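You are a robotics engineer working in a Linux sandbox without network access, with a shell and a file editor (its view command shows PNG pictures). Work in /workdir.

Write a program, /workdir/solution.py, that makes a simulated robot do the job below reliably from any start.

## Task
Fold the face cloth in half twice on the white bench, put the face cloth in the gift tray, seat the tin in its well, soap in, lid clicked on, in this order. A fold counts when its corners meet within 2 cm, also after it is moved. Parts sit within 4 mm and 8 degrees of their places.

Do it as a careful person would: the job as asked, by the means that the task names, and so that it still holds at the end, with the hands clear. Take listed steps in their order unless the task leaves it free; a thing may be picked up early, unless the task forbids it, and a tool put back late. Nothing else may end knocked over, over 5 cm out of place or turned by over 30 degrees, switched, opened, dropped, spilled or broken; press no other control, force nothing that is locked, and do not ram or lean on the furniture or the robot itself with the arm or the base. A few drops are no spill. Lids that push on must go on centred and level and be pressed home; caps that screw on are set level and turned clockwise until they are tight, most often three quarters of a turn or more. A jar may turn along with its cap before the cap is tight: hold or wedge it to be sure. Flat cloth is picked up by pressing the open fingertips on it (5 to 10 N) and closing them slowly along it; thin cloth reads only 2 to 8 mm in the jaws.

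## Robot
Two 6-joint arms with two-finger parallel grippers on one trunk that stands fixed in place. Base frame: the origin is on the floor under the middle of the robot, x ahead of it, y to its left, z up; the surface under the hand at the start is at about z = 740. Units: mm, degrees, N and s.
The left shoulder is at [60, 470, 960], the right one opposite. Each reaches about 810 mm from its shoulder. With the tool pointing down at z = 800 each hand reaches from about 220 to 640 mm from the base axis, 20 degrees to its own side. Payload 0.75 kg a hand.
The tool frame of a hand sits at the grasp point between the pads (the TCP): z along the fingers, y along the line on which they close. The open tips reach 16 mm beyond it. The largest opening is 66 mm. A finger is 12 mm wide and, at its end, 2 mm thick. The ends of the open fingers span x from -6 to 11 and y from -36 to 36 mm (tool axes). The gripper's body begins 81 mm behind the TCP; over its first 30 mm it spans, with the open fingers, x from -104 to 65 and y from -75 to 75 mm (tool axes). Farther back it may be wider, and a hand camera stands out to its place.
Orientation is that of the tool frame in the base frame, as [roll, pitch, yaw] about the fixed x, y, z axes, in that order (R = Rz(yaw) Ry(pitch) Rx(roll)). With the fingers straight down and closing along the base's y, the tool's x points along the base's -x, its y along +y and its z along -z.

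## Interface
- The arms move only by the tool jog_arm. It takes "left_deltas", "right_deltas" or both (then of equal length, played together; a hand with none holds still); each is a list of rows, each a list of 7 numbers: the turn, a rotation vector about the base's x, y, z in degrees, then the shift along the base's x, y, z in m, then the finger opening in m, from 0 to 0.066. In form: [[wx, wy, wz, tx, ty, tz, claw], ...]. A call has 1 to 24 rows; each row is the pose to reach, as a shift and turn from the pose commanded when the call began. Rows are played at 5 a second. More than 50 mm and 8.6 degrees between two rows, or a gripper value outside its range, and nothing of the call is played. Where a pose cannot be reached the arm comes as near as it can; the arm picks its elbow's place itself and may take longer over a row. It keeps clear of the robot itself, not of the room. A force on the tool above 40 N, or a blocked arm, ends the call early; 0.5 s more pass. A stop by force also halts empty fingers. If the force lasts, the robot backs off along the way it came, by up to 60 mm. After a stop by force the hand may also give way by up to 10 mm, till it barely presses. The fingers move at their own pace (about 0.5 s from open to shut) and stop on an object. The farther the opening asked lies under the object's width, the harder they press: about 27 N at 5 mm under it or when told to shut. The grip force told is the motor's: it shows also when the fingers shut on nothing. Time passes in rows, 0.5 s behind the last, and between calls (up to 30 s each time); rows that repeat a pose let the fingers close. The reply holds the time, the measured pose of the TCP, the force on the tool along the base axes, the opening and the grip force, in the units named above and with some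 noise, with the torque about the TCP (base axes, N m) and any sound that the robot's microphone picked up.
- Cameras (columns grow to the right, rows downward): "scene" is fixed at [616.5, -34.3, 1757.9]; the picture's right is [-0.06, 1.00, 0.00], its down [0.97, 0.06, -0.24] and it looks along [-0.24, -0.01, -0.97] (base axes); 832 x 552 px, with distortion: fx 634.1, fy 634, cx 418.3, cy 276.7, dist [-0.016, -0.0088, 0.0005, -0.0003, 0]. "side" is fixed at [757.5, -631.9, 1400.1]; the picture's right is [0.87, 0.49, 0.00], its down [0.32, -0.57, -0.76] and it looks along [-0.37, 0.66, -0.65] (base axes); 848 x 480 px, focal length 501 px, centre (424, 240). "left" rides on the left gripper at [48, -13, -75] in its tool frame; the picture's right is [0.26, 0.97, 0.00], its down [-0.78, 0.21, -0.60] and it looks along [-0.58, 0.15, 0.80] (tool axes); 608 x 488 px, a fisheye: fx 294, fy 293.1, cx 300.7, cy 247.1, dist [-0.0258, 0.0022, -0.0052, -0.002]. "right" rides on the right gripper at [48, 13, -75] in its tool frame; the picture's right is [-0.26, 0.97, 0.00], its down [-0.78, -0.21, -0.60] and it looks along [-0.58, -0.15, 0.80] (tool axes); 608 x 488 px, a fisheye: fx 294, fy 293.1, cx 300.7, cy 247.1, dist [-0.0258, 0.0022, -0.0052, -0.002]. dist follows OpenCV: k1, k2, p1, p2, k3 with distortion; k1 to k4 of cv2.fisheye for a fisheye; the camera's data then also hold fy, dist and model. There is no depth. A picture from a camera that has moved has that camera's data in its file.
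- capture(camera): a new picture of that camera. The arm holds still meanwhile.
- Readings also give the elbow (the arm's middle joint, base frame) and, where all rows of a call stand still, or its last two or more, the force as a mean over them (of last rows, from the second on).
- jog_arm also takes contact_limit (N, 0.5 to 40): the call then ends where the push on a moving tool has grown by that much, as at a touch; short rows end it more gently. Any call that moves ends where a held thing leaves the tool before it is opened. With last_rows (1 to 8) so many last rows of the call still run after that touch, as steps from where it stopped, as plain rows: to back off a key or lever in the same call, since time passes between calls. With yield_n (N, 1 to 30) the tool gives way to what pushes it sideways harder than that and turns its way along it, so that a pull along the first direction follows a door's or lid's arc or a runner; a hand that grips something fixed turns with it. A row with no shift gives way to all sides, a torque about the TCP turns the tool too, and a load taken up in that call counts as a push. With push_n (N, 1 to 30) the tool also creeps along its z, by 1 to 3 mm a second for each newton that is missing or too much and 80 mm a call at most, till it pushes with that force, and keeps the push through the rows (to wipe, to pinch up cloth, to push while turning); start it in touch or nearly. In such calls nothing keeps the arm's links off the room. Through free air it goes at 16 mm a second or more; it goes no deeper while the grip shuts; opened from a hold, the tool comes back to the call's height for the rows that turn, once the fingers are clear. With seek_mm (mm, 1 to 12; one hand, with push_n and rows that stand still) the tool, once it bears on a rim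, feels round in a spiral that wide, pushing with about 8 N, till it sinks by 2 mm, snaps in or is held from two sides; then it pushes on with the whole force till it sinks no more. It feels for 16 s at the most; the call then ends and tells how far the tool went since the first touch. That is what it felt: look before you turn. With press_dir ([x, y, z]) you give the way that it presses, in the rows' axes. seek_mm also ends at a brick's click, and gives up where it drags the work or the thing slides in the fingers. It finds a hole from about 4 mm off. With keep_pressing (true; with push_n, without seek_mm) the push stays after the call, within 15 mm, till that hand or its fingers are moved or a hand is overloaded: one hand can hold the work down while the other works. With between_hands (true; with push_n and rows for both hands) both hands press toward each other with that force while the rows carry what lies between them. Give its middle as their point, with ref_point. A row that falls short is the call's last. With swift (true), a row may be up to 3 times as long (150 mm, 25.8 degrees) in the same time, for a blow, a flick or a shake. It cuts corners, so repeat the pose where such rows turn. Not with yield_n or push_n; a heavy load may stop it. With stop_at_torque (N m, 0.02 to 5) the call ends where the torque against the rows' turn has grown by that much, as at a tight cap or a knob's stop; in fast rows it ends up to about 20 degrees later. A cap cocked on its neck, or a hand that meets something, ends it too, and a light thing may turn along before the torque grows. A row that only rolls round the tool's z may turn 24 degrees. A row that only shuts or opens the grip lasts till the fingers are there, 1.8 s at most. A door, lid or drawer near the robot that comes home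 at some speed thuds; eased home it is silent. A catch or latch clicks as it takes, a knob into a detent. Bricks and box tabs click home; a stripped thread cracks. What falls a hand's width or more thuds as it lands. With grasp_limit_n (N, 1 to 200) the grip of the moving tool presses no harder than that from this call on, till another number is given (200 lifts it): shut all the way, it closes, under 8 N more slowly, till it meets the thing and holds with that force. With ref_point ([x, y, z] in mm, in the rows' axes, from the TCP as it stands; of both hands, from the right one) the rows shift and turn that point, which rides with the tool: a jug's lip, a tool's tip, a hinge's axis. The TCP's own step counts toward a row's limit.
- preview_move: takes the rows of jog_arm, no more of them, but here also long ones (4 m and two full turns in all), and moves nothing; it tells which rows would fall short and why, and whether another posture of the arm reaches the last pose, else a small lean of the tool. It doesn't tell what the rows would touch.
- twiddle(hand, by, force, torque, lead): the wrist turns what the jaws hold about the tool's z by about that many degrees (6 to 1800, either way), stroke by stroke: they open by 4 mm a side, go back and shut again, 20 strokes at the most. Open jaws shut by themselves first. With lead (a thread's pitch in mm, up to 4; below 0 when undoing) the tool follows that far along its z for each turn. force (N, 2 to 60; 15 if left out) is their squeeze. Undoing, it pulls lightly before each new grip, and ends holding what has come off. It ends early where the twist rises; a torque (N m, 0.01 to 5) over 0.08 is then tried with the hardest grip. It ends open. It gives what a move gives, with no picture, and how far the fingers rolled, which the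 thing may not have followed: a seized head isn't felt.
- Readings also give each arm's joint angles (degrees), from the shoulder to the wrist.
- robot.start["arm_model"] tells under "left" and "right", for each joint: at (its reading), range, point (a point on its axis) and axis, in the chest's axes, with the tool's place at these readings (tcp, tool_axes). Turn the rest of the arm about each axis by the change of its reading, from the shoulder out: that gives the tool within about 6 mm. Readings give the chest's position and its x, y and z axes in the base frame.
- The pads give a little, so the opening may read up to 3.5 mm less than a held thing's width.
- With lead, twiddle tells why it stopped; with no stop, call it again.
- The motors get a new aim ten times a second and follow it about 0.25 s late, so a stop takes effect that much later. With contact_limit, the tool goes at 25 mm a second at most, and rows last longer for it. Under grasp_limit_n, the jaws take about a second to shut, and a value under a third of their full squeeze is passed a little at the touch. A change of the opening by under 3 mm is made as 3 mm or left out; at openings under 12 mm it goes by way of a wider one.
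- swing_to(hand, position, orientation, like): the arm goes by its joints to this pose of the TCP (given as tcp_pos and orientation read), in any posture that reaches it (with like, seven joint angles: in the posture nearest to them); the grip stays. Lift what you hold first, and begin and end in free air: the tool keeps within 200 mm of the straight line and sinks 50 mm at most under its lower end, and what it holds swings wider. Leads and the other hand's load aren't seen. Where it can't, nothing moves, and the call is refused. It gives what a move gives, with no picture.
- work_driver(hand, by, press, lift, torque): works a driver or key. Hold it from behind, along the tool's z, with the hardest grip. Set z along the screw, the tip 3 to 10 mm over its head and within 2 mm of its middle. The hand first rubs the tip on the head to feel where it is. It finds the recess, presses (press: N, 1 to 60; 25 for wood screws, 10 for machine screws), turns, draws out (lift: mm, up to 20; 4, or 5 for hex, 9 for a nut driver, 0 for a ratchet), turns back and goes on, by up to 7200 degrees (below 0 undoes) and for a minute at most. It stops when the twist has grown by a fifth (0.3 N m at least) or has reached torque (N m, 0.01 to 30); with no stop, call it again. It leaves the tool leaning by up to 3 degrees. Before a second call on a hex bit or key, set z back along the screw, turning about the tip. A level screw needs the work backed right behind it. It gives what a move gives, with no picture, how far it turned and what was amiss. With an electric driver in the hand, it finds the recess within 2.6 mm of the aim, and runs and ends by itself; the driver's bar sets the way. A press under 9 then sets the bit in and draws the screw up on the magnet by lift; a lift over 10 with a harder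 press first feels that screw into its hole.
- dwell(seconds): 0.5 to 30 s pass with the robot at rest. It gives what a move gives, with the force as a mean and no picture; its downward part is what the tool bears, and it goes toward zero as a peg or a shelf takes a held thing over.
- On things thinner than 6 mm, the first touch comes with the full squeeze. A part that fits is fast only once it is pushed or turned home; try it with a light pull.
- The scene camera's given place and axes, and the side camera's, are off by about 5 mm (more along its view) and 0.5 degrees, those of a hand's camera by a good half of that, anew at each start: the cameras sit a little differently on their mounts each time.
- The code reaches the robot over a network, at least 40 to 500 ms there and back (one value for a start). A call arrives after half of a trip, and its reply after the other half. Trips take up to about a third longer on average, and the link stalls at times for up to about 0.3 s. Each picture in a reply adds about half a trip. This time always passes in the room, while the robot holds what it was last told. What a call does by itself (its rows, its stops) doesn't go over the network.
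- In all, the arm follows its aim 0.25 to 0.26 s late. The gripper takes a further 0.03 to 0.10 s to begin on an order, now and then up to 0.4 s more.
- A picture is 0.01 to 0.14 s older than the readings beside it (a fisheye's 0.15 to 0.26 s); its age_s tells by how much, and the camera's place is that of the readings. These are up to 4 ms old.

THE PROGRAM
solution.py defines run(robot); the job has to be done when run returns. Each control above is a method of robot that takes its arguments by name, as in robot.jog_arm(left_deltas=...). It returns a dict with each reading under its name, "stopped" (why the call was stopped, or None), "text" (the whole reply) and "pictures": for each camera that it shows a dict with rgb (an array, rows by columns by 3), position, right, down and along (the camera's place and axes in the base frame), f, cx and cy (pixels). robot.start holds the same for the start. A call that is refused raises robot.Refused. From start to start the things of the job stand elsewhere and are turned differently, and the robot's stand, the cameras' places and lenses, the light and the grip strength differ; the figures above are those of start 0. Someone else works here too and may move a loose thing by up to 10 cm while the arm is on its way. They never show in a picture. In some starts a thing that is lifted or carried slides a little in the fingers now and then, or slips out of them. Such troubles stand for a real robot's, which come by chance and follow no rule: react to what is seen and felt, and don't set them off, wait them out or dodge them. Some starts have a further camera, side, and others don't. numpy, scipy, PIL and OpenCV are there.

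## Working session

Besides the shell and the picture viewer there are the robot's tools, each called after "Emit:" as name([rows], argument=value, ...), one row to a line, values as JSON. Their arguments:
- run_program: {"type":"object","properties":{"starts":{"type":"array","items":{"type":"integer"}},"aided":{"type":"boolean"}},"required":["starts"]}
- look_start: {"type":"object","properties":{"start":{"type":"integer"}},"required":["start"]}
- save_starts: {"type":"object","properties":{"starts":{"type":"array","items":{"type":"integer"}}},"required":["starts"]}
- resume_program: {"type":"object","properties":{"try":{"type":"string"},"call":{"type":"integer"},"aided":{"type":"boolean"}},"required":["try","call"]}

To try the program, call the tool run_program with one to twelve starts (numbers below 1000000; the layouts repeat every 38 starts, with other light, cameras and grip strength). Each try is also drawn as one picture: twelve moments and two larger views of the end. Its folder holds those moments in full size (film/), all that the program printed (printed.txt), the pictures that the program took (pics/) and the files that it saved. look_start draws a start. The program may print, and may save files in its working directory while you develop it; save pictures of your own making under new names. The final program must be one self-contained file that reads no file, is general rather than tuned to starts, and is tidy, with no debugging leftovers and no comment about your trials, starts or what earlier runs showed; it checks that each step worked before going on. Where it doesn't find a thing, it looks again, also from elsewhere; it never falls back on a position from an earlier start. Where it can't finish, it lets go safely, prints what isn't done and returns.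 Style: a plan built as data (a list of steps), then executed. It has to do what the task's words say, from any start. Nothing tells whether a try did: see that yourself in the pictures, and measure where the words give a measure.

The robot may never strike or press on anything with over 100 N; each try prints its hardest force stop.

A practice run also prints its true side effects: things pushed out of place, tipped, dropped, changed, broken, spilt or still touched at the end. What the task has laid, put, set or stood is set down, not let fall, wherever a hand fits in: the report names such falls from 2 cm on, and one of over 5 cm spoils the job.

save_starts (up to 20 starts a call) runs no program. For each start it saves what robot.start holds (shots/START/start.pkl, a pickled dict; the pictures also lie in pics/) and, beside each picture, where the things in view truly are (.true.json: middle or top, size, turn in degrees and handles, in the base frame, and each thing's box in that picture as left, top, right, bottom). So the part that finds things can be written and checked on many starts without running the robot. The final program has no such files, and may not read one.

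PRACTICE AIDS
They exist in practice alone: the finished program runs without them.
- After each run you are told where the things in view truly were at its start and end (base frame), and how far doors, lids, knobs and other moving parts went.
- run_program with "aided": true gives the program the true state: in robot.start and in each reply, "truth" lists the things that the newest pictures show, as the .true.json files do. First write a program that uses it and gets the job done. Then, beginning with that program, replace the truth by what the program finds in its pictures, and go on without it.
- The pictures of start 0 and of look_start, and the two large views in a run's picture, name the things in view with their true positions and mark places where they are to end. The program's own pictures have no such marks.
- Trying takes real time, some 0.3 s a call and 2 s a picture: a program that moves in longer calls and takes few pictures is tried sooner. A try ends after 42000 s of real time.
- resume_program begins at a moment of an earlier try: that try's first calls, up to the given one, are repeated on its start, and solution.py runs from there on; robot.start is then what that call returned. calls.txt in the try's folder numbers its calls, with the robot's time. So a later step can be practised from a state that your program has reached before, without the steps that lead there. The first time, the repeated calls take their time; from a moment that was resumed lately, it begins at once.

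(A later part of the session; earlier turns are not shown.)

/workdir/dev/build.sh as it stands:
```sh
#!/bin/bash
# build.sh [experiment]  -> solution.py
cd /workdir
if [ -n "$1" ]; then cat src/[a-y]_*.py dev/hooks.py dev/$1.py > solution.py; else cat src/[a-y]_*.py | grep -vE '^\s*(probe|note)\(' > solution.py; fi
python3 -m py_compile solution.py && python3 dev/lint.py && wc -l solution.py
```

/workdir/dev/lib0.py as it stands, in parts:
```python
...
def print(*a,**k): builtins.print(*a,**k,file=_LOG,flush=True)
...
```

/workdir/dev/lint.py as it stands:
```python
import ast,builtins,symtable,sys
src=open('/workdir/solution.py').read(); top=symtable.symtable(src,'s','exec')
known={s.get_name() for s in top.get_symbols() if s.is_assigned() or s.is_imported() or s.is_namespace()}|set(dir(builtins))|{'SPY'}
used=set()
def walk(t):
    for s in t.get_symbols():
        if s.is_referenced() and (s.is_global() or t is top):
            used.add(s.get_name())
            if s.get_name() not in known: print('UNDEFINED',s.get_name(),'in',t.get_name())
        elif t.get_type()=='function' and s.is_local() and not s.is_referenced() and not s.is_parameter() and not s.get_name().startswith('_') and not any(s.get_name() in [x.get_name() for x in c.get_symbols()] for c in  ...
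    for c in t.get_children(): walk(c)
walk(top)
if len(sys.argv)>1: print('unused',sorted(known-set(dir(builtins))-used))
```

```bash
cd /workdir; dev/build.sh && python3 dev/m11.py 2>&1 | tail -8; grep -nE "probe|note\(|truth|open\(|np\.save|imwrite|pickle|start [0-9]|run [0-9]|trial|TODO|debug" solution.py; cat src/g_fold.py | grep -vE '^\s*(probe|note)\('
```

```text
1722 solution.py
0:425,22  1:425,-42 [(61, 'left', 0, 1, -38, 13, [491.0, 254.0, 769.0])] 2:425,50  3:425,22  4:426,50  5:474,50  6:430,6  7:436,-18  8:436,14 [(61, 'left', 0, 1, -37, 12, [529.0, 270.0, 780.0])] 9:425,50  10:432,6  11:426,10  12:425,50  13:425,50  14:474,86  15:425,50 [(61, 'left', 0, 1, -38, 13, [523.0, 291.0, 776.0])] 16:426,22  17:425,-38 [(61, 'left', 0, 1, -38, 13, [494.0, 254.0, 770.0])] 18:488,50  19:426,-2  20:425,34 [(61, 'left', 0, 1, -39, 13, [514.0, 273.0, 780.0])] 21:425,50  22:434,50  23:430,14  24:428,30  25:425,6  26:425,50  27:425,10  28:436,50  29:428,-6  30:425,50  31:425,50  32:436,50  33:425,50  34:425,10  35:478,34  36:434,14  37:440,-58  305:            trial = nudged(guess, step, pivot)
306:            return np.concatenate([((view.project(place(trial, points)) - found) * normals).sum(1)


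# ---------------------------------------------------------------- folding the cloth

CLOTH = 302.0         # side of the square
LAYER = 4.5           # thickness, lying

# A hem is pinched with the outer finger this far outside it. It unrolls forward when it is let go, so the fingers
# stop short of the goal. The inner layers gain length in the second fold, and the upper ones creep forward when the
# cloth is carried, which the shifts aside, the skew and the slack allow for.
Fold = namedtuple("Fold", "layers opening outside roll push short aside height release")
FIRST = Fold(layers=1, opening=40, outside=7, roll=3, push=6, short=35, aside=4, height=14, release=26)
SECOND = Fold(layers=2, opening=50, outside=8, roll=6, push=7, short=37.5, aside=-3, height=22, release=30)
SKEW = {"left": -4.0, "right": 7.0}                                  # how much farther each hand takes the first hem
SLACK = 2.0                                                          # how much nearer together they hold it than they found it
ARC = ((136, 94), (96, 87), (60, 68), (32, 41), (12, 16), (0, 0))   # how far short of its goal and above it a hem travels


def lies_as(outline, length, breadth):
    """Whether the outline is about that of a rectangle of this size."""
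    sides = sorted(cv2.minAreaRect(outline[:, :2].astype(np.float32))[1], reverse=True)
    return np.all(np.abs(np.subtract(sides, (length, breadth)) - 5) < 28) and area_of(outline) > 0.8 * length * breadth


def survey_cloth(job, folds):
    """The outline of the cloth, which has to lie as after so many folds."""
    outline = job.search("cloth", lambda view: cloth_outline(view, (3.0, 6.0, 10.0)[folds]))
    if not lies_as(outline, CLOTH / 2 ** (folds // 2), CLOTH / 2 ** ((folds + 1) // 2)):
        raise Trouble("the cloth does not lie %s" % ("spread out", "folded once", "folded twice")[folds])
    return outline


def check_unmoved(job, outline):
    """Whatever the hands leave in sight of the cloth has to be within its outline."""
    now = cloth_outline(job.rig.look("scene"), outline[0, 2] - BENCH)
    polygon = outline[:, :2].astype(np.float32)
    beyond = [] if now is None else [-cv2.pointPolygonTest(polygon, tuple(point), True) for point in now[::4, :2].tolist()]
    if np.sum(np.greater(beyond, 7)) > 6:
        raise Trouble("the cloth has moved")


def check_hold(job, hands, least_width):
    if any(job.rig.arms[hand].width < least_width for hand in hands):
        raise Trouble("the fingers do not hold all of the cloth")


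def edge_point(outline, point, outward):
    """Where the outline ends in that direction, on the line through the point."""
    band = outline[np.abs((outline - point) @ np.cross(UP, outward)) < 6]
    return level(point + outward * np.max((band - point) @ outward), BENCH) if len(band) else level(point, BENCH)


def folding_site(scene, outline):
    """The place of the cloth's far left corner for folding: close to the left shoulder and clear of the other things."""
    near_edge, right_edge = bench_edges(scene, outline)
    things = clutter(scene)
    things = things[(things[:, 0] > near_edge + 20) & (things[:, 1] > outline[:, 1].mean())]
    site = np.array([max(near_edge + 148, 425), max(right_edge + 322, 50), BENCH])
    while site[1] > right_edge + 309 and np.sum(np.all((things - site)[:, :2] < 45, 1)) >= 4:
        site[1] -= 4
    return site


def pinch(job, outline, grips, fold):
    """Lowers the open fingers onto the cloth, presses and closes them along it."""
    rig = job.rig
    rig.go({hand: [moved(pose, UP * (LAYER * fold.layers + 16))] for hand, pose in grips.items()},
           within=2, opening=fold.opening, hold=1)
    check_unmoved(job, outline)
    for hand, pose in grips.items():
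        arm, press = rig.arms[hand], dict(push_n=fold.push, press_dir=[0, 0, -1])
        rig.follow({hand: [moved(arm.pose, UP * (pose[2, 3] + fold.layers - arm.pose[2, 3]))]}, step=6)
        for _ in range(4):
            height = arm.pose[2, 3]
            rig.grip([hand], fold.opening, 3, **press)
            if height - arm.pose[2, 3] < 2 and arm.force[2] > fold.push - 1:
                break
        closing = [[0.0] * 6 + [share * fold.opening / 1000] for share in (1, 0.8, 0.6, 0.4, 0)]
        rig.jog({hand: closing}, grasp_limit_n=200, **press)


def fold_away(job):
    """The first fold: both hands take the near corners, draw the cloth within reach and lay them on the far ones."""
    rig = job.rig
    outline = survey_cloth(job, 0)
    corners, site = corners_of(outline), folding_site(job.scene, outline)
    job.free_spot = site + (-85, -40, 0)
    across = unit(corners[0] - corners[1])
    ahead, grips = np.cross(across, UP), {}
    for hand, corner in zip(HANDS, corners):
        point = edge_point(outline, corner - SIDE[hand] * across * 20, -ahead) + ahead * (FIRST.opening / 2 - FIRST.outside)
        grips[hand] = reaching(rig.arms[hand], point, azimuth_of(ahead) - 90 * SIDE[hand], 10, SIDE[hand] * FIRST.roll)
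    rig.follow({hand: [moved(grips[hand], UP * 110)] for hand in HANDS}, opening=FIRST.opening)
    pinch(job, outline, grips, FIRST)
    span = (rig.left.tips - rig.right.tips) @ across - SLACK
    aside = ((rig.left.tips + rig.right.tips) / 2 - corners[:2].mean(0)) @ across + FIRST.aside
    job.way_down = {hand: [moved(grips[hand], UP * 8)] for hand in HANDS}
    rig.follow({hand: [moved(grips[hand], UP * 45)] for hand in HANDS}, step=15)
    check_hold(job, HANDS, 1.9)

    def hem(middles, azimuth):
        return {hand: [reaching(rig.arms[hand], middle + heading(azimuth + 90 * SIDE[hand]) * span / 2,
                                azimuth - 90 * SIDE[hand], 10) for middle in middles] for hand in HANDS}

    job.way_down = hem([site + (-back - FIRST.short, -CLOTH / 2, height + FIRST.height) for back, height in ARC], 0)
    rig.follow(hem([site + (-169, -CLOTH / 2, 30), site + (-204, -CLOTH / 2, 125)], 0), step=20, hold=1)
    drawn = cloth_outline(rig.look("scene"))
    if drawn is None:
        raise Trouble("the cloth is out of sight")
    far = dict(zip(HANDS, corners_of(drawn, 0)[:1:-1]))
    across = unit(far["left"] - far["right"])
    ahead = np.cross(across, UP)
    goal = level((far["left"] + far["right"]) / 2, BENCH + FIRST.height) - ahead * FIRST.short + across * aside
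    lay_hem(job, hem([goal - ahead * back + UP * height for back, height in ARC], azimuth_of(ahead)), far, ahead)


def lay_hem(job, arcs, far, ahead):
    """Takes the hem along its arcs, follows the far corners where they slide ahead, and lets go."""
    rig, slid = job.rig, dict.fromkeys(HANDS, 0.0)
    shallow = {hand: np.interp(rig.arms[hand].width, [2.65, 2.95], [15, 0]) for hand in HANDS}   # a thin hold unrolls less

    def stations(first):
        return {hand: [moved(pose, ahead * (SKEW[hand] + shallow[hand] + slid[hand])) for pose in arcs[hand][first:]] for hand in HANDS}

    job.way_down = stations(-1)
    rig.go(stations(0), step=20, hold=1)
    for _ in range(4):
        ends = {hand: cloth_end(rig.look(hand), far[hand], ahead, -SIDE[hand] * np.arange(4, 30, 2)) or 0.0 for hand in HANDS}
        if max(ends[hand] - slid[hand] for hand in HANDS) < 4:
            break
        slid = {hand: max(ends[hand], slid[hand]) for hand in HANDS}
        rig.go(stations(-2), step=15, hold=1)
    job.way_down = {}
    rig.grip(HANDS, FIRST.release)
    rig.follow({hand: [moved(stations(-1)[hand][0], ahead * 5 + UP * 25), arcs[hand][2]] for hand in HANDS}, step=20)


def fold_across(job):
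    """The second fold: the right hand takes the middle of the right edge and lays it on the left one."""
    rig, arm = job.rig, job.rig.right
    outline = survey_cloth(job, 1)
    corners = corners_of(outline)
    across = unit(corners[0] - corners[1])   # along the crease, which unlike the two hems is a single clear line
    ahead = np.cross(across, UP)
    point = edge_point(outline, corners[1] + ahead * CLOTH / 4, -across) + across * (SECOND.opening / 2 - SECOND.outside)
    grip = reaching(arm, point, azimuth_of(ahead), 0, SECOND.roll)
    rig.follow({"right": [moved(grip, UP * 90)], "left": [job.aim("left", corners[3] - across * 10, 220, -15, 25)]},
               opening=SECOND.opening)
    pinch(job, outline, {"right": grip}, SECOND)
    hems = outline[(outline - corners[1]) @ ahead > CLOTH / 3]
    stagger = np.clip(np.ptp(hems @ across) - CLOTH + 1, 0, 14)   # the top layer hides so much of the goal
    offset = (ahead * ((arm.tips - corners[1]) @ ahead - CLOTH / 2 + SECOND.aside) - across * (SECOND.short + 0.7 * stagger)
              + UP * SECOND.height)
    job.way_down = {"right": [moved(grip, UP * 12)]}
    rig.follow({"right": [moved(grip, UP * 35 + across * 20)]}, step=15)
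    check_hold(job, ["right"], 3.8)

    def hem(stations):
        return {"right": [reaching(arm, corner + offset - across * back + UP * height, azimuth_of(ahead))
                          for back, height in stations]}

    corner, rest = level(corners[3], BENCH), ARC[-2:]
    job.way_down = hem(rest)
    rig.follow(hem(((205, 55), (175, 78)) + ARC[:-2]), step=20, hold=1)
    for _ in range(3):
        view = rig.look("left")
        corner = corner + across * (cloth_end(view, corner + UP * 3, across, np.arange(8, 30, 2)) or 0.0)
        corner = corner + ahead * (cloth_end(view, corner + UP * 6, ahead, -np.arange(6, 22, 2)) or 0.0)
        gap = corner + offset - arm.tips
        if gap @ across < 4.5 and gap[2] > -15:
            break
        rig.follow(hem(rest), step=15, hold=1)
        rest = ARC[-1:]
    job.way_down, job.bottom_corner = {}, corner
    rig.grip(["right"], SECOND.release)
    rig.follow(hem(((-5, 25), (40, 90))), step=20)


def cloth_is_halved(job):
    return survey_cloth(job, 1) is not None


def cloth_is_quartered(job):
    return survey_cloth(job, 2) is not None


# ---------------------------------------------------------------- carrying the cloth
#
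# The open corner, where all four layers end, has a frame: it lies at the tip of the lowest layer, with x along the diagonal.

PIN = (54.0, 0.0, 14.5)                         # where the upper fingertip pins the layers
SCOOP_OPENINGS = np.arange(66.0, 23.0, -3.0)
RELEASE_OPENINGS = (0, 13, 13, 16, 16, 19, 22, 25, 28, 31, 34, 37, 42, 48, 54, 60, 66, 66, 66)
GRIP_WIDTH = 10.0                               # of four layers in the jaws
CORNER_IN_TRAY = frame((COMPARTMENT_X - 80, -55, TRAY_FLOOR), turn(UP * 35))

# Stations of the lower fingertip in that frame, with the slope of the fingers. Jaws that land steeper than they were
# filled make up for the creep of the layers.
LIFTING = ((50, 2, 34, 56), (66, 5, 58, 56), (93, 11, 92, 64), (122, 17, 130, 71), (149, 23, 168, 75), (157, 25, 215, 75))
LANDING = ((171, 7, 215, 80), (163, 6, 168, 80), (134, 5, 130, 80), (101, 3, 92, 80), (72, 2, 58, 80), (53, 1, 34, 80),
           (44.5, 0, 12.3, 80))


def upper_tip(opening):
    return np.add(FINGERTIPS, (0, -opening / 2, 0))


def lower_tip(opening):
    return np.add(FINGERTIPS, (0, opening / 2, 0))


def open_corner(job, outline):
    """The open corner's frame, on the bench or on the floor of the tray, and by how much other layers may overhang it."""
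    in_tray = over_tray(job, outline.mean(0))
    corners = corners_of(outline, azimuth_of(job.tray[:3, 1]) + 90 if in_tray else 0)
    inward = azimuth_of(corners[2] + corners[3] - corners[0] - corners[1]) - 135
    outer = frame(level(outer_corner(outline, inward + 180), BENCH + TRAY_FLOOR * in_tray), turn(UP * inward))
    seen = place(inverse(outer), job.bottom_corner)[:2]
    tip = 0.75 * seen + (2.5, 0) if np.linalg.norm(seen) < 25 else np.array([5.0, 4.0])
    return outer @ frame((max(tip[0], 0), 0.6 * tip[1], 0)), max(tip[0], 0)


def scooping(corner, lean):
    """Poses in which the upper fingertip stays on the cloth while the lower one slides in under the corner."""
    rolls = -np.degrees(np.arcsin(PIN[2] / (SCOOP_OPENINGS + 2)))
    return [corner @ tool_pose(PIN, 90, lean, roll, upper_tip(opening)) for opening, roll in zip(SCOOP_OPENINGS, rolls)]


def releasing(arm, corner):
    """Poses in which the upper fingertip stays on the cloth while the lower one swings out from under the corner."""
    pin, poses = place(arm.pose, upper_tip(arm.width)), []
    for row, opening in enumerate(RELEASE_OPENINGS[1:], 1):
        rotation = turn(corner[:3, 1] * min(3.2 * row, 21)) @ arm.pose[:3, :3]
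        poses.append(tilted_into_reach(arm, frame(pin - rotation @ upper_tip(opening), rotation)))
    return poses


def corner_path(arm, corner, stations, lean):
    return [tilted_into_reach(arm, corner @ tool_pose(point, 90, lean, slope - 90, lower_tip(GRIP_WIDTH)))
            for *point, slope in stations]


def clamp_corner(job, outline, corner, overhang, lean):
    """The left hand takes all four layers by their faces, after pushing back those that overhang too far."""
    rig, arm, scoop = job.rig, job.rig.left, scooping(corner, lean)
    inside = nudged(scoop[0], np.r_[UP * 3, corner[:3, 1] * -8], place(scoop[0], lower_tip(OPEN)))
    outside = moved(inside, corner[:3, 0] * -max(PIN[0] + overhang + 8 - OPEN, 0))
    rig.follow({"left": [tilted_into_reach(arm, moved(outside, UP * 110)), moved(outside, UP * 50)]},
               step=40, opening=SCOOP_OPENINGS[0], grasp_limit_n=200)
    rig.settle("left", moved(outside, UP * 21), within=2, tries=2)
    check_unmoved(job, outline)
    rig.follow({"left": [outside, outside, inside, scoop[0]]}, step=5, hold=1)
    for _ in range(4):
        height = arm.pose[2, 3]
        rig.press("left", 4, [arm.opening] * 3)
        if height - arm.pose[2, 3] < 1.5:
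            break
    rig.trace("left", [moved(pose, UP * (arm.pose[2, 3] - scoop[0][2, 3])) for pose in scoop], SCOOP_OPENINGS)
    rig.grip(["left"], 0, 3)


def lay_corner(job, corner, lean):
    """Lets the hanging cloth down and draws it out. The jaws open slowly, so that the lowest layer unfolds."""
    rig, arm = job.rig, job.rig.left
    path = corner_path(arm, corner, LANDING, lean)
    job.way_down = {"left": path[-2:-1]}
    rig.follow({"left": path[1:]}, step=15, hold=1)
    for _ in range(4):
        if arm.pose[2, 3] - path[-1][2, 3] > 1.5:
            rig.sink("left", min(arm.pose[2, 3] - path[-1][2, 3], 10))
    job.way_down = {}
    rig.trace("left", releasing(arm, corner), RELEASE_OPENINGS)
    rig.follow({"left": [tilted_into_reach(arm, moved(arm.pose, UP * height - corner[:3, 0] * 5)) for height in (25, 100)]}, step=12)


def carry_cloth(job):
    """Lifts the folded cloth by its open corner and lays it into the tray's compartment."""
    rig, arm = job.rig, job.rig.left
    outline = survey_cloth(job, 2)
    update_tray(job, job.scene)
    corner, overhang = open_corner(job, outline)
    lean = arm.least_lean(lambda lean: [moved(scooping(corner, lean)[end], UP * 30) for end in (0, -1)])
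    clamp_corner(job, outline, corner, overhang, lean)
    way_up = corner_path(arm, corner, LIFTING, lean)
    job.way_down = {"left": way_up[:1]}
    rig.follow({"left": way_up[1:2]}, step=15, hold=1)
    check_hold(job, ["left"], 6.5)
    job.way_down = {"left": way_up[::-1]}
    rig.follow({"left": way_up[2:]}, step=18, hold=3)
    for _ in range(4):
        corner = job.tray @ CORNER_IN_TRAY
        above = corner_path(arm, corner, LANDING, lean)[0]
        rig.follow({"left": [arm.raised_to(above[2, 3]), above]}, step=22, hold=2)
        if update_tray(job, rig.look("scene")) < 8:
            return lay_corner(job, corner, lean)
    raise Trouble("the tray does not stay in place")


def cloth_is_in_tray(job):
    outline = survey_cloth(job, 2)
    update_tray(job, job.scene)
    spread = np.abs(place(inverse(job.tray), outline)[:, :2] - (COMPARTMENT_X, 0)).max(0)
    return np.all(spread < (DIVIDER_X - COMPARTMENT_X + 3, TRAY_HALF[1] - 3))
```

```bash
cd /workdir; cp solution.py dev/sol_061.py; md5sum solution.py
```

```text
b25f5bcbf3b4cefc5ac74cd90ff79845  solution.py
```

Emit:
run_program(starts=[224,225,226,227,228,229,230,231,232,233,234,235])

```text
start 224: the program ran to its end; ended at 289 s after 167 calls; force stops 0; side effects: none; picture: runs/061_start224/film.png
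truly, at the start (base frame, mm): face cloth middle [495.0, -196.0, 743.0], its own corners [[304.0, -83.0, 743.0], [381.0, -375.0, 743.0], [676.0, -304.0, 743.0], [599.0, -12.0, 743.0]], 100% lying open; white bench top [680.0, 190.0, 740.0], turned -90.0 degrees; gift tray top [560.0, 247.0, 745.0], turned -95.0 degrees; gift tray middle [557.0, 209.0, 754.0], turned -95.0 degrees; soap tin middle [348.0, 319.0, 760.0], turned -130.0 degrees; round soap middle [366.0, 205.0, 758.0], turned 90.0 degrees; soap tin lid middle [335.0, 85.0, 751.0], turned 18.0 degrees; tin board middle [366.0, 205.0, 743.0], turned -90.0 degrees; folded yellow t-shirt middle [503.0, 556.0, 775.0], turned -89.0 degrees; folded yellow t-shirt middle [520.0, 561.0, 755.0], turned -91.0 degrees; shirt board middle [510.0, 560.0, 743.0], turned -90.0 degrees
truly, at the end (base frame, mm): face cloth middle [562.0, 246.0, 759.0], its own corners [[507.0, 324.0, 755.0], [503.0, 321.0, 762.0], [517.0, 331.0, 770.0], [504.0, 324.0, 748.0]], 27% lying open; white bench top [680.0, 190.0, 740.0], turned -90.0 degrees; gift tray top [560.0, 247.0, 745.0], turned -95.0 degrees; gift tray middle [557.0, 209.0, 754.0], turned -95.0 degrees; soap tin middle [545.0, 98.0, 759.0], turned -77.0 degrees; round soap middle [545.0, 97.0, 760.0], turned 153.0 degrees; soap tin lid middle [545.0, 98.0, 770.0], turned 16.0 degrees; folded yellow t-shirt middle [503.0, 556.0, 775.0], turned -89.0 degrees; folded yellow t-shirt middle [520.0, 561.0, 755.0], turned -91.0 degrees; shirt board middle [510.0, 560.0, 743.0], turned -90.0 degrees; tin board middle [366.0, 205.0, 743.0], turned -90.0 degrees
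All done.

start 225: the program ran to its end; ended at 319 s after 188 calls; force stops 0; side effects: none; picture: runs/061_start225/film.png
truly, at the start (base frame, mm): face cloth middle [539.0, -171.0, 743.0], its own corners [[342.0, -70.0, 743.0], [435.0, -357.0, 743.0], [726.0, -268.0, 743.0], [632.0, 19.0, 743.0]], 100% lying open; white bench top [730.0, 240.0, 740.0], turned -90.0 degrees; gift tray top [606.0, 284.0, 745.0], turned -92.0 degrees; gift tray middle [605.0, 247.0, 754.0], turned -92.0 degrees; soap tin middle [355.0, 372.0, 757.0], turned -97.0 degrees; round soap middle [416.0, 255.0, 758.0], turned 90.0 degrees; soap tin lid middle [380.0, 107.0, 750.0], turned -105.0 degrees; tin board middle [416.0, 255.0, 743.0], turned -90.0 degrees
truly, at the end (base frame, mm): face cloth middle [615.0, 288.0, 759.0], its own corners [[548.0, 355.0, 757.0], [541.0, 350.0, 761.0], [553.0, 353.0, 771.0], [547.0, 355.0, 748.0]], 27% lying open; white bench top [730.0, 240.0, 740.0], turned -90.0 degrees; gift tray top [606.0, 284.0, 745.0], turned -92.0 degrees; gift tray middle [605.0, 247.0, 754.0], turned -92.0 degrees; soap tin middle [600.0, 136.0, 759.0], turned -25.0 degrees; round soap middle [601.0, 135.0, 760.0], turned 52.0 degrees; soap tin lid middle [600.0, 136.0, 770.0], turned -124.0 degrees; folded yellow t-shirt middle [554.0, 606.0, 775.0], turned -89.0 degrees; tin board middle [416.0, 256.0, 743.0], turned -90.0 degrees; folded yellow t-shirt middle [571.0, 611.0, 755.0], turned -91.0 degrees; shirt board middle [560.0, 610.0, 743.0], turned -90.0 degrees
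set the lid on the tin: move stopped: stopped in row 5 (left hand): the held thing left the tool; the commanded pose is now the measured one
set the lid on the tin: not achieved in this attempt
All done.

start 226: the program ran to its end; ended at 367 s after 182 calls; force stops 0; side effects: none; picture: runs/061_start226/film.png
truly, at the start (base frame, mm): face cloth middle [533.0, -148.0, 743.0], its own corners [[358.0, -12.0, 743.0], [396.0, -312.0, 743.0], [698.0, -279.0, 743.0], [659.0, 21.0, 743.0]], 100% lying open; white bench top [680.0, 190.0, 740.0], turned -90.0 degrees; gift tray top [558.0, 258.0, 745.0], turned -88.0 degrees; gift tray middle [560.0, 221.0, 754.0], turned -88.0 degrees; soap tin middle [294.0, 304.0, 757.0], turned 112.0 degrees; round soap middle [356.0, 215.0, 758.0], turned 92.0 degrees; soap tin lid middle [308.0, 87.0, 750.0], turned 37.0 degrees; tin board middle [356.0, 215.0, 743.0], turned -88.0 degrees; folded yellow t-shirt middle [504.0, 556.0, 775.0], turned -89.0 degrees; folded yellow t-shirt middle [521.0, 561.0, 755.0], turned -91.0 degrees; shirt board middle [510.0, 560.0, 743.0], turned -90.0 degrees
truly, at the end (base frame, mm): face cloth middle [556.0, 264.0, 759.0], its own corners [[487.0, 331.0, 756.0], [484.0, 329.0, 762.0], [495.0, 333.0, 771.0], [490.0, 326.0, 748.0]], 27% lying open; white bench top [680.0, 190.0, 740.0], turned -90.0 degrees; gift tray top [558.0, 258.0, 745.0], turned -88.0 degrees; gift tray middle [559.0, 221.0, 754.0], turned -88.0 degrees; soap tin middle [562.0, 109.0, 759.0], turned -147.0 degrees; round soap middle [564.0, 110.0, 760.0], turned 156.0 degrees; soap tin lid middle [562.0, 109.0, 770.0], turned 18.0 degrees; folded yellow t-shirt middle [504.0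, 556.0, 775.0], turned -89.0 degrees; folded yellow t-shirt middle [521.0, 561.0, 755.0], turned -91.0 degrees; shirt board middle [510.0, 560.0, 743.0], turned -90.0 degrees; tin board middle [356.0, 215.0, 743.0], turned -88.0 degrees
All done.

start 227: the program ran to its end; ended at 498 s after 257 calls; force stops 0; side effects: none; picture: runs/061_start227/film.png
truly, at the start (base frame, mm): face cloth middle [532.0, -252.0, 743.0], its own corners [[369.0, -102.0, 743.0], [382.0, -403.0, 743.0], [686.0, -396.0, 743.0], [672.0, -95.0, 743.0]], 100% lying open; white bench top [680.0, 140.0, 740.0], turned -90.0 degrees; gift tray top [575.0, 181.0, 745.0], turned -97.0 degrees; gift tray middle [571.0, 144.0, 754.0], turned -97.0 degrees; soap tin middle [346.0, 227.0, 760.0], turned 19.0 degrees; round soap middle [366.0, 155.0, 758.0], turned 90.0 degrees; soap tin lid middle [333.0, 16.0, 750.0], turned 111.0 degrees; tin board middle [366.0, 155.0, 743.0], turned -90.0 degrees; folded yellow t-shirt middle [504.0, 506.0, 775.0], turned -89.0 degrees; folded yellow t-shirt middle [521.0, 511.0, 755.0], turned -91.0 degrees; shirt board middle [510.0, 510.0, 743.0], turned -90.0 degrees
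truly, at the end (base frame, mm): face cloth middle [584.0, 184.0, 759.0], its own corners [[523.0, 257.0, 758.0], [517.0, 252.0, 762.0], [528.0, 253.0, 770.0], [524.0, 258.0, 748.0]], 26% lying open; white bench top [680.0, 140.0, 740.0], turned -90.0 degrees; gift tray top [574.0, 182.0, 745.0], turned -97.0 degrees; gift tray middle [570.0, 145.0, 754.0], turned -97.0 degrees; soap tin middle [555.0, 34.0, 759.0], turned 104.0 degrees; round soap middle [553.0, 33.0, 760.0], turned 155.0 degrees; soap tin lid middle [555.0, 34.0, 770.0], turned 166.0 degrees; folded yellow t-shirt middle [504.0, 506.0, 775.0], turned -89.0 degrees; folded yellow t-shirt middle [521.0, 511.0, 755.0], turned -91.0 degrees; shirt board middle [510.0, 510.0, 743.0], turned -90.0 degrees; tin board middle [366.0, 155.0, 743.0], turned -90.0 degrees
seat the tin in its well: move stopped: stopped in row 6 (left hand): the held thing left the tool; the commanded pose is now the measured one
seat the tin in its well: not achieved in this attempt
seat the tin in its well: the tin has moved
seat the tin in its well: not achieved in this attempt
seat the tin in its well: the tin has moved
seat the tin in its well: not achieved in this attempt
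seat the tin in its well: the tin lay askew and has been set down
seat the tin in its well: not achieved in this attempt
All done.

start 228: the program ran to its end; ended at 322 s after 182 calls; force stops 0; side effects: none; picture: runs/061_start228/film.png
truly, at the start (base frame, mm): face cloth middle [528.0, -172.0, 743.0], its own corners [[333.0, -66.0, 743.0], [420.0, -355.0, 743.0], [712.0, -274.0, 743.0], [626.0, 15.0, 743.0]], 100% lying open; white bench top [680.0, 190.0, 740.0], turned -90.0 degrees; gift tray top [572.0, 247.0, 745.0], turned -95.0 degrees; gift tray middle [569.0, 210.0, 754.0], turned -95.0 degrees; soap tin middle [330.0, 313.0, 760.0], turned -129.0 degrees; round soap middle [366.0, 205.0, 758.0], turned 90.0 degrees; soap tin lid middle [318.0, 130.0, 752.0], turned -172.0 degrees; tin board middle [366.0, 205.0, 743.0], turned -90.0 degrees; folded yellow t-shirt middle [504.0, 556.0, 775.0], turned -89.0 degrees; folded yellow t-shirt middle [521.0, 561.0, 755.0], turned -91.0 degrees
truly, at the end (base frame, mm): face cloth middle [577.0, 243.0, 757.0], its own corners [[514.0, 319.0, 758.0], [511.0, 317.0, 764.0], [520.0, 316.0, 770.0], [514.0, 323.0, 748.0]], 28% lying open; white bench top [680.0, 190.0, 740.0], turned -90.0 degrees; gift tray top [572.0, 248.0, 745.0], turned -95.0 degrees; gift tray middle [568.0, 210.0, 754.0], turned -95.0 degrees; soap tin middle [557.0, 100.0, 759.0], turned -54.0 degrees; round soap middle [556.0, 101.0, 760.0], turned 155.0 degrees; soap tin lid middle [557.0, 100.0, 770.0], turned -75.0 degrees; folded yellow t-shirt middle [504.0, 556.0, 775.0], turned -89.0 degrees; folded yellow t-shirt middle [521.0, 561.0, 755.0], turned -91.0 degrees; shirt board middle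 [510.0, 560.0, 743.0], turned -90.0 degrees; tin board middle [366.0, 205.0, 743.0], turned -90.0 degrees
click the lid on: not achieved in this attempt
All done.

start 229: the program ran to its end; ended at 338 s after 187 calls; force stops 0; side effects: none; picture: runs/061_start229/film.png
truly, at the start (base frame, mm): face cloth middle [504.0, -229.0, 743.0], its own corners [[309.0, -124.0, 743.0], [396.0, -413.0, 743.0], [689.0, -330.0, 743.0], [601.0, -41.0, 743.0]], 100% lying open; white bench top [630.0, 140.0, 740.0], turned -90.0 degrees; gift tray top [532.0, 207.0, 745.0], turned -90.0 degrees; gift tray middle [532.0, 169.0, 754.0], turned -90.0 degrees; soap tin middle [289.0, 269.0, 760.0], turned 101.0 degrees; round soap middle [316.0, 155.0, 758.0], turned 90.0 degrees; soap tin lid middle [293.0, 33.0, 752.0], turned 10.0 degrees; tin board middle [316.0, 155.0, 743.0], turned -90.0 degrees; folded yellow t-shirt middle [454.0, 506.0, 775.0], turned -89.0 degrees; folded yellow t-shirt middle [471.0, 511.0, 755.0], turned -91.0 degrees; shirt board middle [460.0, 510.0, 743.0], turned -90.0 degrees
truly, at the end (base frame, mm): face cloth middle [531.0, 208.0, 759.0], its own corners [[466.0, 280.0, 755.0], [465.0, 280.0, 761.0], [478.0, 280.0, 770.0], [466.0, 278.0, 748.0]], 27% lying open; white bench top [630.0, 140.0, 740.0], turned -90.0 degrees; gift tray top [530.0, 209.0, 745.0], turned -90.0 degrees; gift tray middle [530.0, 171.0, 754.0], turned -90.0 degrees; soap tin middle [528.0, 60.0, 759.0], turned 159.0 degrees; round soap middle [528.0, 59.0, 760.0], turned 158.0 degrees; soap tin lid middle [528.0, 60.0, 770.0], turned 32.0 degrees; folded yellow t-shirt middle [454.0, 506.0, 775.0], turned -89.0 degrees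; folded yellow t-shirt middle [471.0, 511.0, 755.0], turned -91.0 degrees; shirt board middle [460.0, 510.0, 743.0], turned -90.0 degrees; tin board middle [316.0, 155.0, 743.0], turned -90.0 degrees
All done.

start 230: the program ran to its end; ended at 326 s after 185 calls; force stops 0; side effects: none; picture: runs/061_start230/film.png
truly, at the start (base frame, mm): face cloth middle [535.0, -55.0, 743.0], its own corners [[354.0, 73.0, 743.0], [406.0, -224.0, 743.0], [706.0, -178.0, 743.0], [654.0, 119.0, 743.0]], 100% lying open; white bench top [680.0, 290.0, 740.0], turned -90.0 degrees; gift tray top [560.0, 337.0, 745.0], turned -95.0 degrees; gift tray middle [557.0, 300.0, 754.0], turned -95.0 degrees; soap tin middle [366.0, 395.0, 760.0], turned 90.0 degrees; round soap middle [366.0, 305.0, 758.0], turned 90.0 degrees; soap tin lid middle [340.0, 192.0, 752.0], turned 126.0 degrees; tin board middle [366.0, 305.0, 743.0], turned -90.0 degrees
truly, at the end (base frame, mm): face cloth middle [554.0, 337.0, 759.0], its own corners [[498.0, 417.0, 757.0], [496.0, 411.0, 764.0], [506.0, 416.0, 772.0], [500.0, 417.0, 748.0]], 27% lying open; white bench top [680.0, 290.0, 740.0], turned -90.0 degrees; gift tray top [560.0, 337.0, 745.0], turned -95.0 degrees; gift tray middle [557.0, 300.0, 754.0], turned -95.0 degrees; soap tin middle [545.0, 189.0, 759.0], turned 159.0 degrees; round soap middle [546.0, 187.0, 760.0], turned 28.0 degrees; soap tin lid middle [545.0, 189.0, 770.0], turned -159.0 degrees; tin board middle [366.0, 305.0, 743.0], turned -90.0 degrees; folded yellow t-shirt middle [504.0, 656.0, 775.0], turned -89.0 degrees; folded yellow t-shirt middle [521.0, 661.0, 755.0], turned -91.0 degrees; shirt board middle [510.0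, 660.0, 743.0], turned -90.0 degrees
seat the tin in its well: the tin has moved
seat the tin in its well: not achieved in this attempt
All done.

start 231: the program ran to its end; ended at 303 s after 180 calls; force stops 0; side effects: none; picture: runs/061_start231/film.png
truly, at the start (base frame, mm): face cloth middle [547.0, -192.0, 743.0], its own corners [[358.0, -76.0, 743.0], [430.0, -370.0, 743.0], [726.0, -303.0, 743.0], [654.0, -10.0, 743.0]], 100% lying open; white bench top [680.0, 190.0, 740.0], turned -90.0 degrees; gift tray top [585.0, 233.0, 745.0], turned -105.0 degrees; gift tray middle [575.0, 197.0, 754.0], turned -105.0 degrees; soap tin middle [311.0, 336.0, 758.0], turned 29.0 degrees; round soap middle [366.0, 205.0, 758.0], turned 90.0 degrees; soap tin lid middle [332.0, 109.0, 752.0], turned -157.0 degrees; tin board middle [366.0, 205.0, 743.0], turned -90.0 degrees
truly, at the end (base frame, mm): face cloth middle [595.0, 235.0, 759.0], its own corners [[537.0, 314.0, 755.0], [536.0, 317.0, 761.0], [548.0, 313.0, 772.0], [538.0, 306.0, 748.0]], 27% lying open; white bench top [680.0, 190.0, 740.0], turned -90.0 degrees; gift tray top [584.0, 234.0, 745.0], turned -105.0 degrees; gift tray middle [575.0, 198.0, 754.0], turned -105.0 degrees; soap tin middle [545.0, 90.0, 759.0], turned 119.0 degrees; round soap middle [544.0, 90.0, 760.0], turned 153.0 degrees; soap tin lid middle [545.0, 90.0, 770.0], turned -102.0 degrees; folded yellow t-shirt middle [503.0, 556.0, 775.0], turned -89.0 degrees; folded yellow t-shirt middle [520.0, 561.0, 755.0], turned -91.0 degrees; shirt board middle [510.0, 560.0, 743.0], turned -90.0 degrees; tin board middle [366.0, 205.0, 743.0], turned -90.0 degrees
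All done.

start 232: the program ran to its end; ended at 311 s after 169 calls; force stops 0; side effects: none; picture: runs/061_start232/film.png
truly, at the start (base frame, mm): face cloth middle [502.0, -126.0, 743.0], its own corners [[343.0, 29.0, 743.0], [348.0, -273.0, 743.0], [652.0, -274.0, 743.0], [647.0, 28.0, 743.0]], 100% lying open; white bench top [680.0, 290.0, 740.0], turned -90.0 degrees; gift tray top [564.0, 348.0, 745.0], turned -90.0 degrees; gift tray middle [564.0, 311.0, 754.0], turned -90.0 degrees; soap tin middle [352.0, 421.0, 760.0], turned 68.0 degrees; round soap middle [366.0, 305.0, 758.0], turned 90.0 degrees; soap tin lid middle [331.0, 190.0, 752.0], turned 15.0 degrees; tin board middle [366.0, 305.0, 743.0], turned -90.0 degrees; folded yellow t-shirt middle [503.0, 656.0, 775.0], turned -89.0 degrees; folded yellow t-shirt middle [520.0, 661.0, 755.0], turned -91.0 degrees
truly, at the end (base frame, mm): face cloth middle [566.0, 351.0, 759.0], its own corners [[501.0, 420.0, 753.0], [494.0, 416.0, 755.0], [503.0, 417.0, 770.0], [504.0, 418.0, 748.0]], 27% lying open; white bench top [680.0, 290.0, 740.0], turned -90.0 degrees; gift tray top [564.0, 348.0, 745.0], turned -90.0 degrees; gift tray middle [564.0, 311.0, 754.0], turned -90.0 degrees; soap tin middle [563.0, 199.0, 759.0], turned 130.0 degrees; round soap middle [562.0, 198.0, 760.0], turned 31.0 degrees; soap tin lid middle [563.0, 199.0, 770.0], turned 114.0 degrees; tin board middle [366.0, 306.0, 743.0], turned -90.0 degrees; folded yellow t-shirt middle [503.0, 656.0, 775.0], turned -89.0 degrees; folded yellow t-shirt middle [520.0, 661.0, 755.0], turned -91.0 degrees; shirt board middle [510.0, 660.0, 743.0], turned -90.0 degrees
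All done.

start 233: the program ran to its end; ended at 349 s after 190 calls; force stops 0; side effects: none; picture: runs/061_start233/film.png
truly, at the start (base frame, mm): face cloth middle [569.0, -114.0, 743.0], its own corners [[411.0, 41.0, 743.0], [414.0, -261.0, 743.0], [718.0, -263.0, 743.0], [714.0, 39.0, 743.0]], 100% lying open; white bench top [730.0, 290.0, 740.0], turned -90.0 degrees; gift tray top [622.0, 327.0, 745.0], turned -88.0 degrees; gift tray middle [623.0, 290.0, 754.0], turned -88.0 degrees; soap tin middle [409.0, 383.0, 760.0], turned 87.0 degrees; round soap middle [404.0, 293.0, 758.0], turned 87.0 degrees; soap tin lid middle [399.0, 203.0, 752.0], turned 87.0 degrees; tin board middle [404.0, 293.0, 743.0], turned -93.0 degrees; folded yellow t-shirt middle [553.0, 656.0, 775.0], turned -89.0 degrees; folded yellow t-shirt middle [570.0, 661.0, 755.0], turned -91.0 degrees; shirt board middle [560.0, 660.0, 743.0], turned -90.0 degrees
truly, at the end (base frame, mm): face cloth middle [616.0, 327.0, 759.0], its own corners [[555.0, 401.0, 755.0], [551.0, 398.0, 759.0], [563.0, 404.0, 768.0], [555.0, 396.0, 748.0]], 27% lying open; white bench top [730.0, 290.0, 740.0], turned -90.0 degrees; gift tray top [622.0, 327.0, 745.0], turned -88.0 degrees; gift tray middle [623.0, 290.0, 754.0], turned -88.0 degrees; soap tin middle [625.0, 177.0, 759.0], turned 133.0 degrees; round soap middle [625.0, 177.0, 760.0], turned 146.0 degrees; soap tin lid middle [625.0, 177.0, 770.0], turned 156.0 degrees; tin board middle [404.0, 293.0, 743.0], turned -93.0 degrees; folded yellow t-shirt middle [553.0, 656.0, 775.0], turned -89.0 degrees; folded yellow t-shirt middle [570.0, 661.0, 755.0], turned -91.0 degrees; shirt board middle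 [560.0, 660.0, 743.0], turned -90.0 degrees
All done.

start 234: the program ran to its end; ended at 313 s after 179 calls; force stops 0; side effects: none; picture: runs/061_start234/film.png
truly, at the start (base frame, mm): face cloth middle [519.0, -187.0, 743.0], its own corners [[384.0, -12.0, 743.0], [345.0, -311.0, 743.0], [646.0, -355.0, 743.0], [684.0, -56.0, 743.0]], 100% lying open; white bench top [680.0, 190.0, 740.0], turned -90.0 degrees; gift tray top [579.0, 236.0, 745.0], turned -94.0 degrees; gift tray middle [577.0, 199.0, 754.0], turned -94.0 degrees; soap tin middle [333.0, 311.0, 760.0], turned 63.0 degrees; round soap middle [366.0, 205.0, 758.0], turned 90.0 degrees; soap tin lid middle [315.0, 105.0, 751.0], turned 104.0 degrees; tin board middle [366.0, 205.0, 743.0], turned -90.0 degrees
truly, at the end (base frame, mm): face cloth middle [575.0, 239.0, 757.0], its own corners [[524.0, 319.0, 754.0], [523.0, 324.0, 759.0], [531.0, 322.0, 769.0], [524.0, 319.0, 748.0]], 27% lying open; white bench top [680.0, 190.0, 740.0], turned -90.0 degrees; gift tray top [579.0, 236.0, 745.0], turned -94.0 degrees; gift tray middle [576.0, 199.0, 754.0], turned -94.0 degrees; soap tin middle [568.0, 88.0, 759.0], turned 136.0 degrees; round soap middle [568.0, 87.0, 760.0], turned 153.0 degrees; soap tin lid middle [568.0, 88.0, 770.0], turned -157.0 degrees; folded yellow t-shirt middle [504.0, 556.0, 775.0], turned -89.0 degrees; folded yellow t-shirt middle [521.0, 561.0, 755.0], turned -91.0 degrees; shirt board middle [510.0, 560.0, 743.0], turned -90.0 degrees; tin board middle [366.0, 205.0, 743.0], turned -90.0 degrees
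All done.

start 235: the program ran to its end; ended at 405 s after 212 calls; force stops 0; side effects: none; picture: runs/061_start235/film.png
truly, at the start (base frame, mm): face cloth middle [561.0, -174.0, 743.0], its own corners [[403.0, -19.0, 743.0], [406.0, -321.0, 743.0], [710.0, -323.0, 743.0], [706.0, -21.0, 743.0]], 100% lying open; white bench top [680.0, 190.0, 740.0], turned -90.0 degrees; gift tray top [570.0, 228.0, 745.0], turned -99.0 degrees; gift tray middle [564.0, 191.0, 754.0], turned -99.0 degrees; soap tin middle [363.0, 274.0, 760.0], turned 89.0 degrees; round soap middle [361.0, 184.0, 758.0], turned 89.0 degrees; soap tin lid middle [316.0, 55.0, 750.0], turned -169.0 degrees; tin board middle [361.0, 184.0, 743.0], turned -91.0 degrees
truly, at the end (base frame, mm): face cloth middle [576.0, 230.0, 759.0], its own corners [[521.0, 306.0, 756.0], [511.0, 304.0, 759.0], [524.0, 305.0, 770.0], [521.0, 300.0, 748.0]], 26% lying open; white bench top [680.0, 190.0, 740.0], turned -90.0 degrees; gift tray top [570.0, 230.0, 745.0], turned -100.0 degrees; gift tray middle [564.0, 193.0, 754.0], turned -100.0 degrees; soap tin middle [545.0, 82.0, 759.0], turned 23.0 degrees; round soap middle [546.0, 83.0, 760.0], turned 158.0 degrees; soap tin lid middle [545.0, 82.0, 770.0], turned -167.0 degrees; folded yellow t-shirt middle [503.0, 556.0, 775.0], turned -89.0 degrees; folded yellow t-shirt middle [520.0, 561.0, 755.0], turned -91.0 degrees; shirt board middle [510.0, 560.0, 743.0], turned -90.0 degrees; tin board middle [361.0, 184.0, 743.0], turned -91.0 degrees
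put the soap in the tin: the soap has moved
put the soap in the tin: not achieved in this attempt
click the lid on: not achieved in this attempt
All done.
```

```bash
cd /workdir; md5sum solution.py dev/sol_061.py; cat > dev/t117.py <<'E'
import numpy as np, itertools
# start: corners, tray middle (x,y), tray turn, tin, soap, lid
R={
224:([[507,324,755],[503,321,762],[517,331,770],[504,324,748]],(557,209),-95,(545,98,759),(545,97,760),(545,98,770)),
225:([[548,355,757],[541,350,761],[553,353,771],[547,355,748]],(605,247),-92,(600,136,759),(601,135,760),(600,136,770)),
226:([[487,331,756],[484,329,762],[495,333,771],[490,326,748]],(559,221),-88,(562,109,759),(564,110,760),(562,109,770)),
227:([[523,257,758],[517,252,762],[528,253,770],[524,258,748]],(570,145),-97,(555,34,759),(553,33,760),(555,34,770)),
228:([[514,319,758],[511,317,764],[520,316,770],[514,323,748]],(568,210),-95,(557,100,759),(556,101,760),(557,100,770)),
229:([[466,280,755],[465,280,761],[478,280,770],[466,278,748]],(530,171),-90,(528,60,759),(528,59,760),(528,60,770)),
230:([[498,417,757],[496,411,764],[506,416,772],[500,417,748]],(557,300),-95,(545,189,759),(546,187,760),(545,189,770)),
231:([[537,314,755],[536,317,761],[548,313,772],[538,306,748]],(575,198),-105,(545,90,759),(544,90,760),(545,90,770)),
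232:([[501,420,753],[494,416,755],[503,417,770],[504,418,748]],(564,311),-90,(563,199,759),(562,198,760),(563,199,770)),
233:([[555,401,755],[551,398,759],[563,404,768],[555,396,748]],(623,290),-88,(625,177,759),(625,177,760),(625,177,770)),
234:([[524,319,754],[523,324,759],[531,322,769],[524,319,748]],(576,199),-94,(568,88,759),(568,87,760),(568,88,770)),
235:([[521,306,756],[511,304,759],[524,305,770],[521,300,748]],(564,193),-100,(545,82,759),(546,83,760),(545,82,770)),
}
def show(R):
  for s,(c,t,a,tin,soap,lid) in R.items():
    c=np.array(c,float); P=list(itertools.combinations(range(4),2))
    pl=max(np.linalg.norm((c[i]-c[j])[:2]) for i,j in P); d3={(i,j):np.linalg.norm(c[i]-c[j]) for i,j in P}
    w=np.array(t)+112*np.array([np.cos(np.radians(a)),np.sin(np.radians(a))])
    print(s,'plane %.1f'%pl,'3d max %.1f'%max(d3.values()),'3d pairs',{k:round(v) for k,v in d3.items()},'tin-well %.1f'%np.linalg.norm(np.array(tin[:2])-w),'soap-tin %.1f'%np.hypot(soap[0]-tin[0],soap[1]-tin[1]),'lid-tin %.1f'%np.hypot(lid[0]-tin[0],lid[1]-tin[1]),tin[2],soap[2],lid[2])
if __name__=='__main__': show(R)
E
python3 dev/t117.py; for s in 227 228 235; do echo == $s; cat runs/061_start$s/printed.txt; done
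```

```text
b25f5bcbf3b4cefc5ac74cd90ff79845  solution.py
b25f5bcbf3b4cefc5ac74cd90ff79845  dev/sol_061.py
224 plane 17.2 3d max 26.5 3d pairs {(0, 1): 9, (0, 2): 19, (0, 3): 8, (1, 2): 19, (1, 3): 14, (2, 3): 26} tin-well 2.3 soap-tin 1.0 lid-tin 0.0 759 760 770
225 plane 12.4 3d max 23.9 3d pairs {(0, 1): 9, (0, 2): 15, (0, 3): 9, (1, 2): 16, (1, 3): 15, (2, 3): 24} tin-well 1.4 soap-tin 1.4 lid-tin 0.0 759 760 770
226 plane 11.7 3d max 24.6 3d pairs {(0, 1): 7, (0, 2): 17, (0, 3): 10, (1, 2): 15, (1, 3): 16, (2, 3): 25} tin-well 0.9 soap-tin 2.2 lid-tin 0.0 759 760 770
227 plane 11.0 3d max 22.9 3d pairs {(0, 1): 9, (0, 2): 14, (0, 3): 10, (1, 2): 14, (1, 3): 17, (2, 3): 23} tin-well 1.4 soap-tin 2.2 lid-tin 0.0 759 760 770
228 plane 9.2 3d max 23.9 3d pairs {(0, 1): 7, (0, 2): 14, (0, 3): 11, (1, 2): 11, (1, 3): 17, (2, 3): 24} tin-well 2.0 soap-tin 1.4 lid-tin 0.0 759 760 770
229 plane 13.0 3d max 25.1 3d pairs {(0, 1): 6, (0, 2): 19, (0, 3): 7, (1, 2): 16, (1, 3): 13, (2, 3): 25} tin-well 2.2 soap-tin 1.0 lid-tin 0.0 759 760 770
230 plane 11.2 3d max 24.8 3d pairs {(0, 1): 9, (0, 2): 17, (0, 3): 9, (1, 2): 14, (1, 3): 18, (2, 3): 25} tin-well 2.3 soap-tin 2.2 lid-tin 0.0 759 760 770
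231 plane 12.6 3d max 26.9 3d pairs {(0, 1): 7, (0, 2): 20, (0, 3): 11, (1, 2): 17, (1, 3): 17, (2, 3): 27} tin-well 1.0 soap-tin 1.0 lid-tin 0.0 759 760 770
232 plane 10.2 3d max 22.0 3d pairs {(0, 1): 8, (0, 2): 17, (0, 3): 6, (1, 2): 18, (1, 3): 12, (2, 3): 22} tin-well 1.0 soap-tin 1.4 lid-tin 0.0 759 760 770
233 plane 13.4 3d max 23.0 3d pairs {(0, 1): 6, (0, 2): 16, (0, 3): 9, (1, 2): 16, (1, 3): 12, (2, 3): 23} tin-well 2.2 soap-tin 0.0 lid-tin 0.0 759 760 770
234 plane 8.2 3d max 22.3 3d pairs {(0, 1): 7, (0, 2): 17, (0, 3): 6, (1, 2): 13, (1, 3): 12, (2, 3): 22} tin-well 0.8 soap-tin 1.0 lid-tin 0.0 759 760 770
235 plane 13.0 3d max 22.8 3d pairs {(0, 1): 11, (0, 2): 14, (0, 3): 10, (1, 2): 17, (1, 3): 15, (2, 3): 23} tin-well 0.8 soap-tin 1.4 lid-tin 0.0 759 760 770
== 227
seat the tin in its well: move stopped: stopped in row 6 (left hand): the held thing left the tool; the commanded pose is now the measured one
seat the tin in its well: not achieved in this attempt
seat the tin in its well: the tin has moved
seat the tin in its well: not achieved in this attempt
seat the tin in its well: the tin has moved
seat the tin in its well: not achieved in this attempt
seat the tin in its well: the tin lay askew and has been set down
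seat the tin in its well: not achieved in this attempt
All done.
== 228
click the lid on: not achieved in this attempt
All done.
== 235
put the soap in the tin: the soap has moved
put the soap in the tin: not achieved in this attempt
click the lid on: not achieved in this attempt
All done.
```

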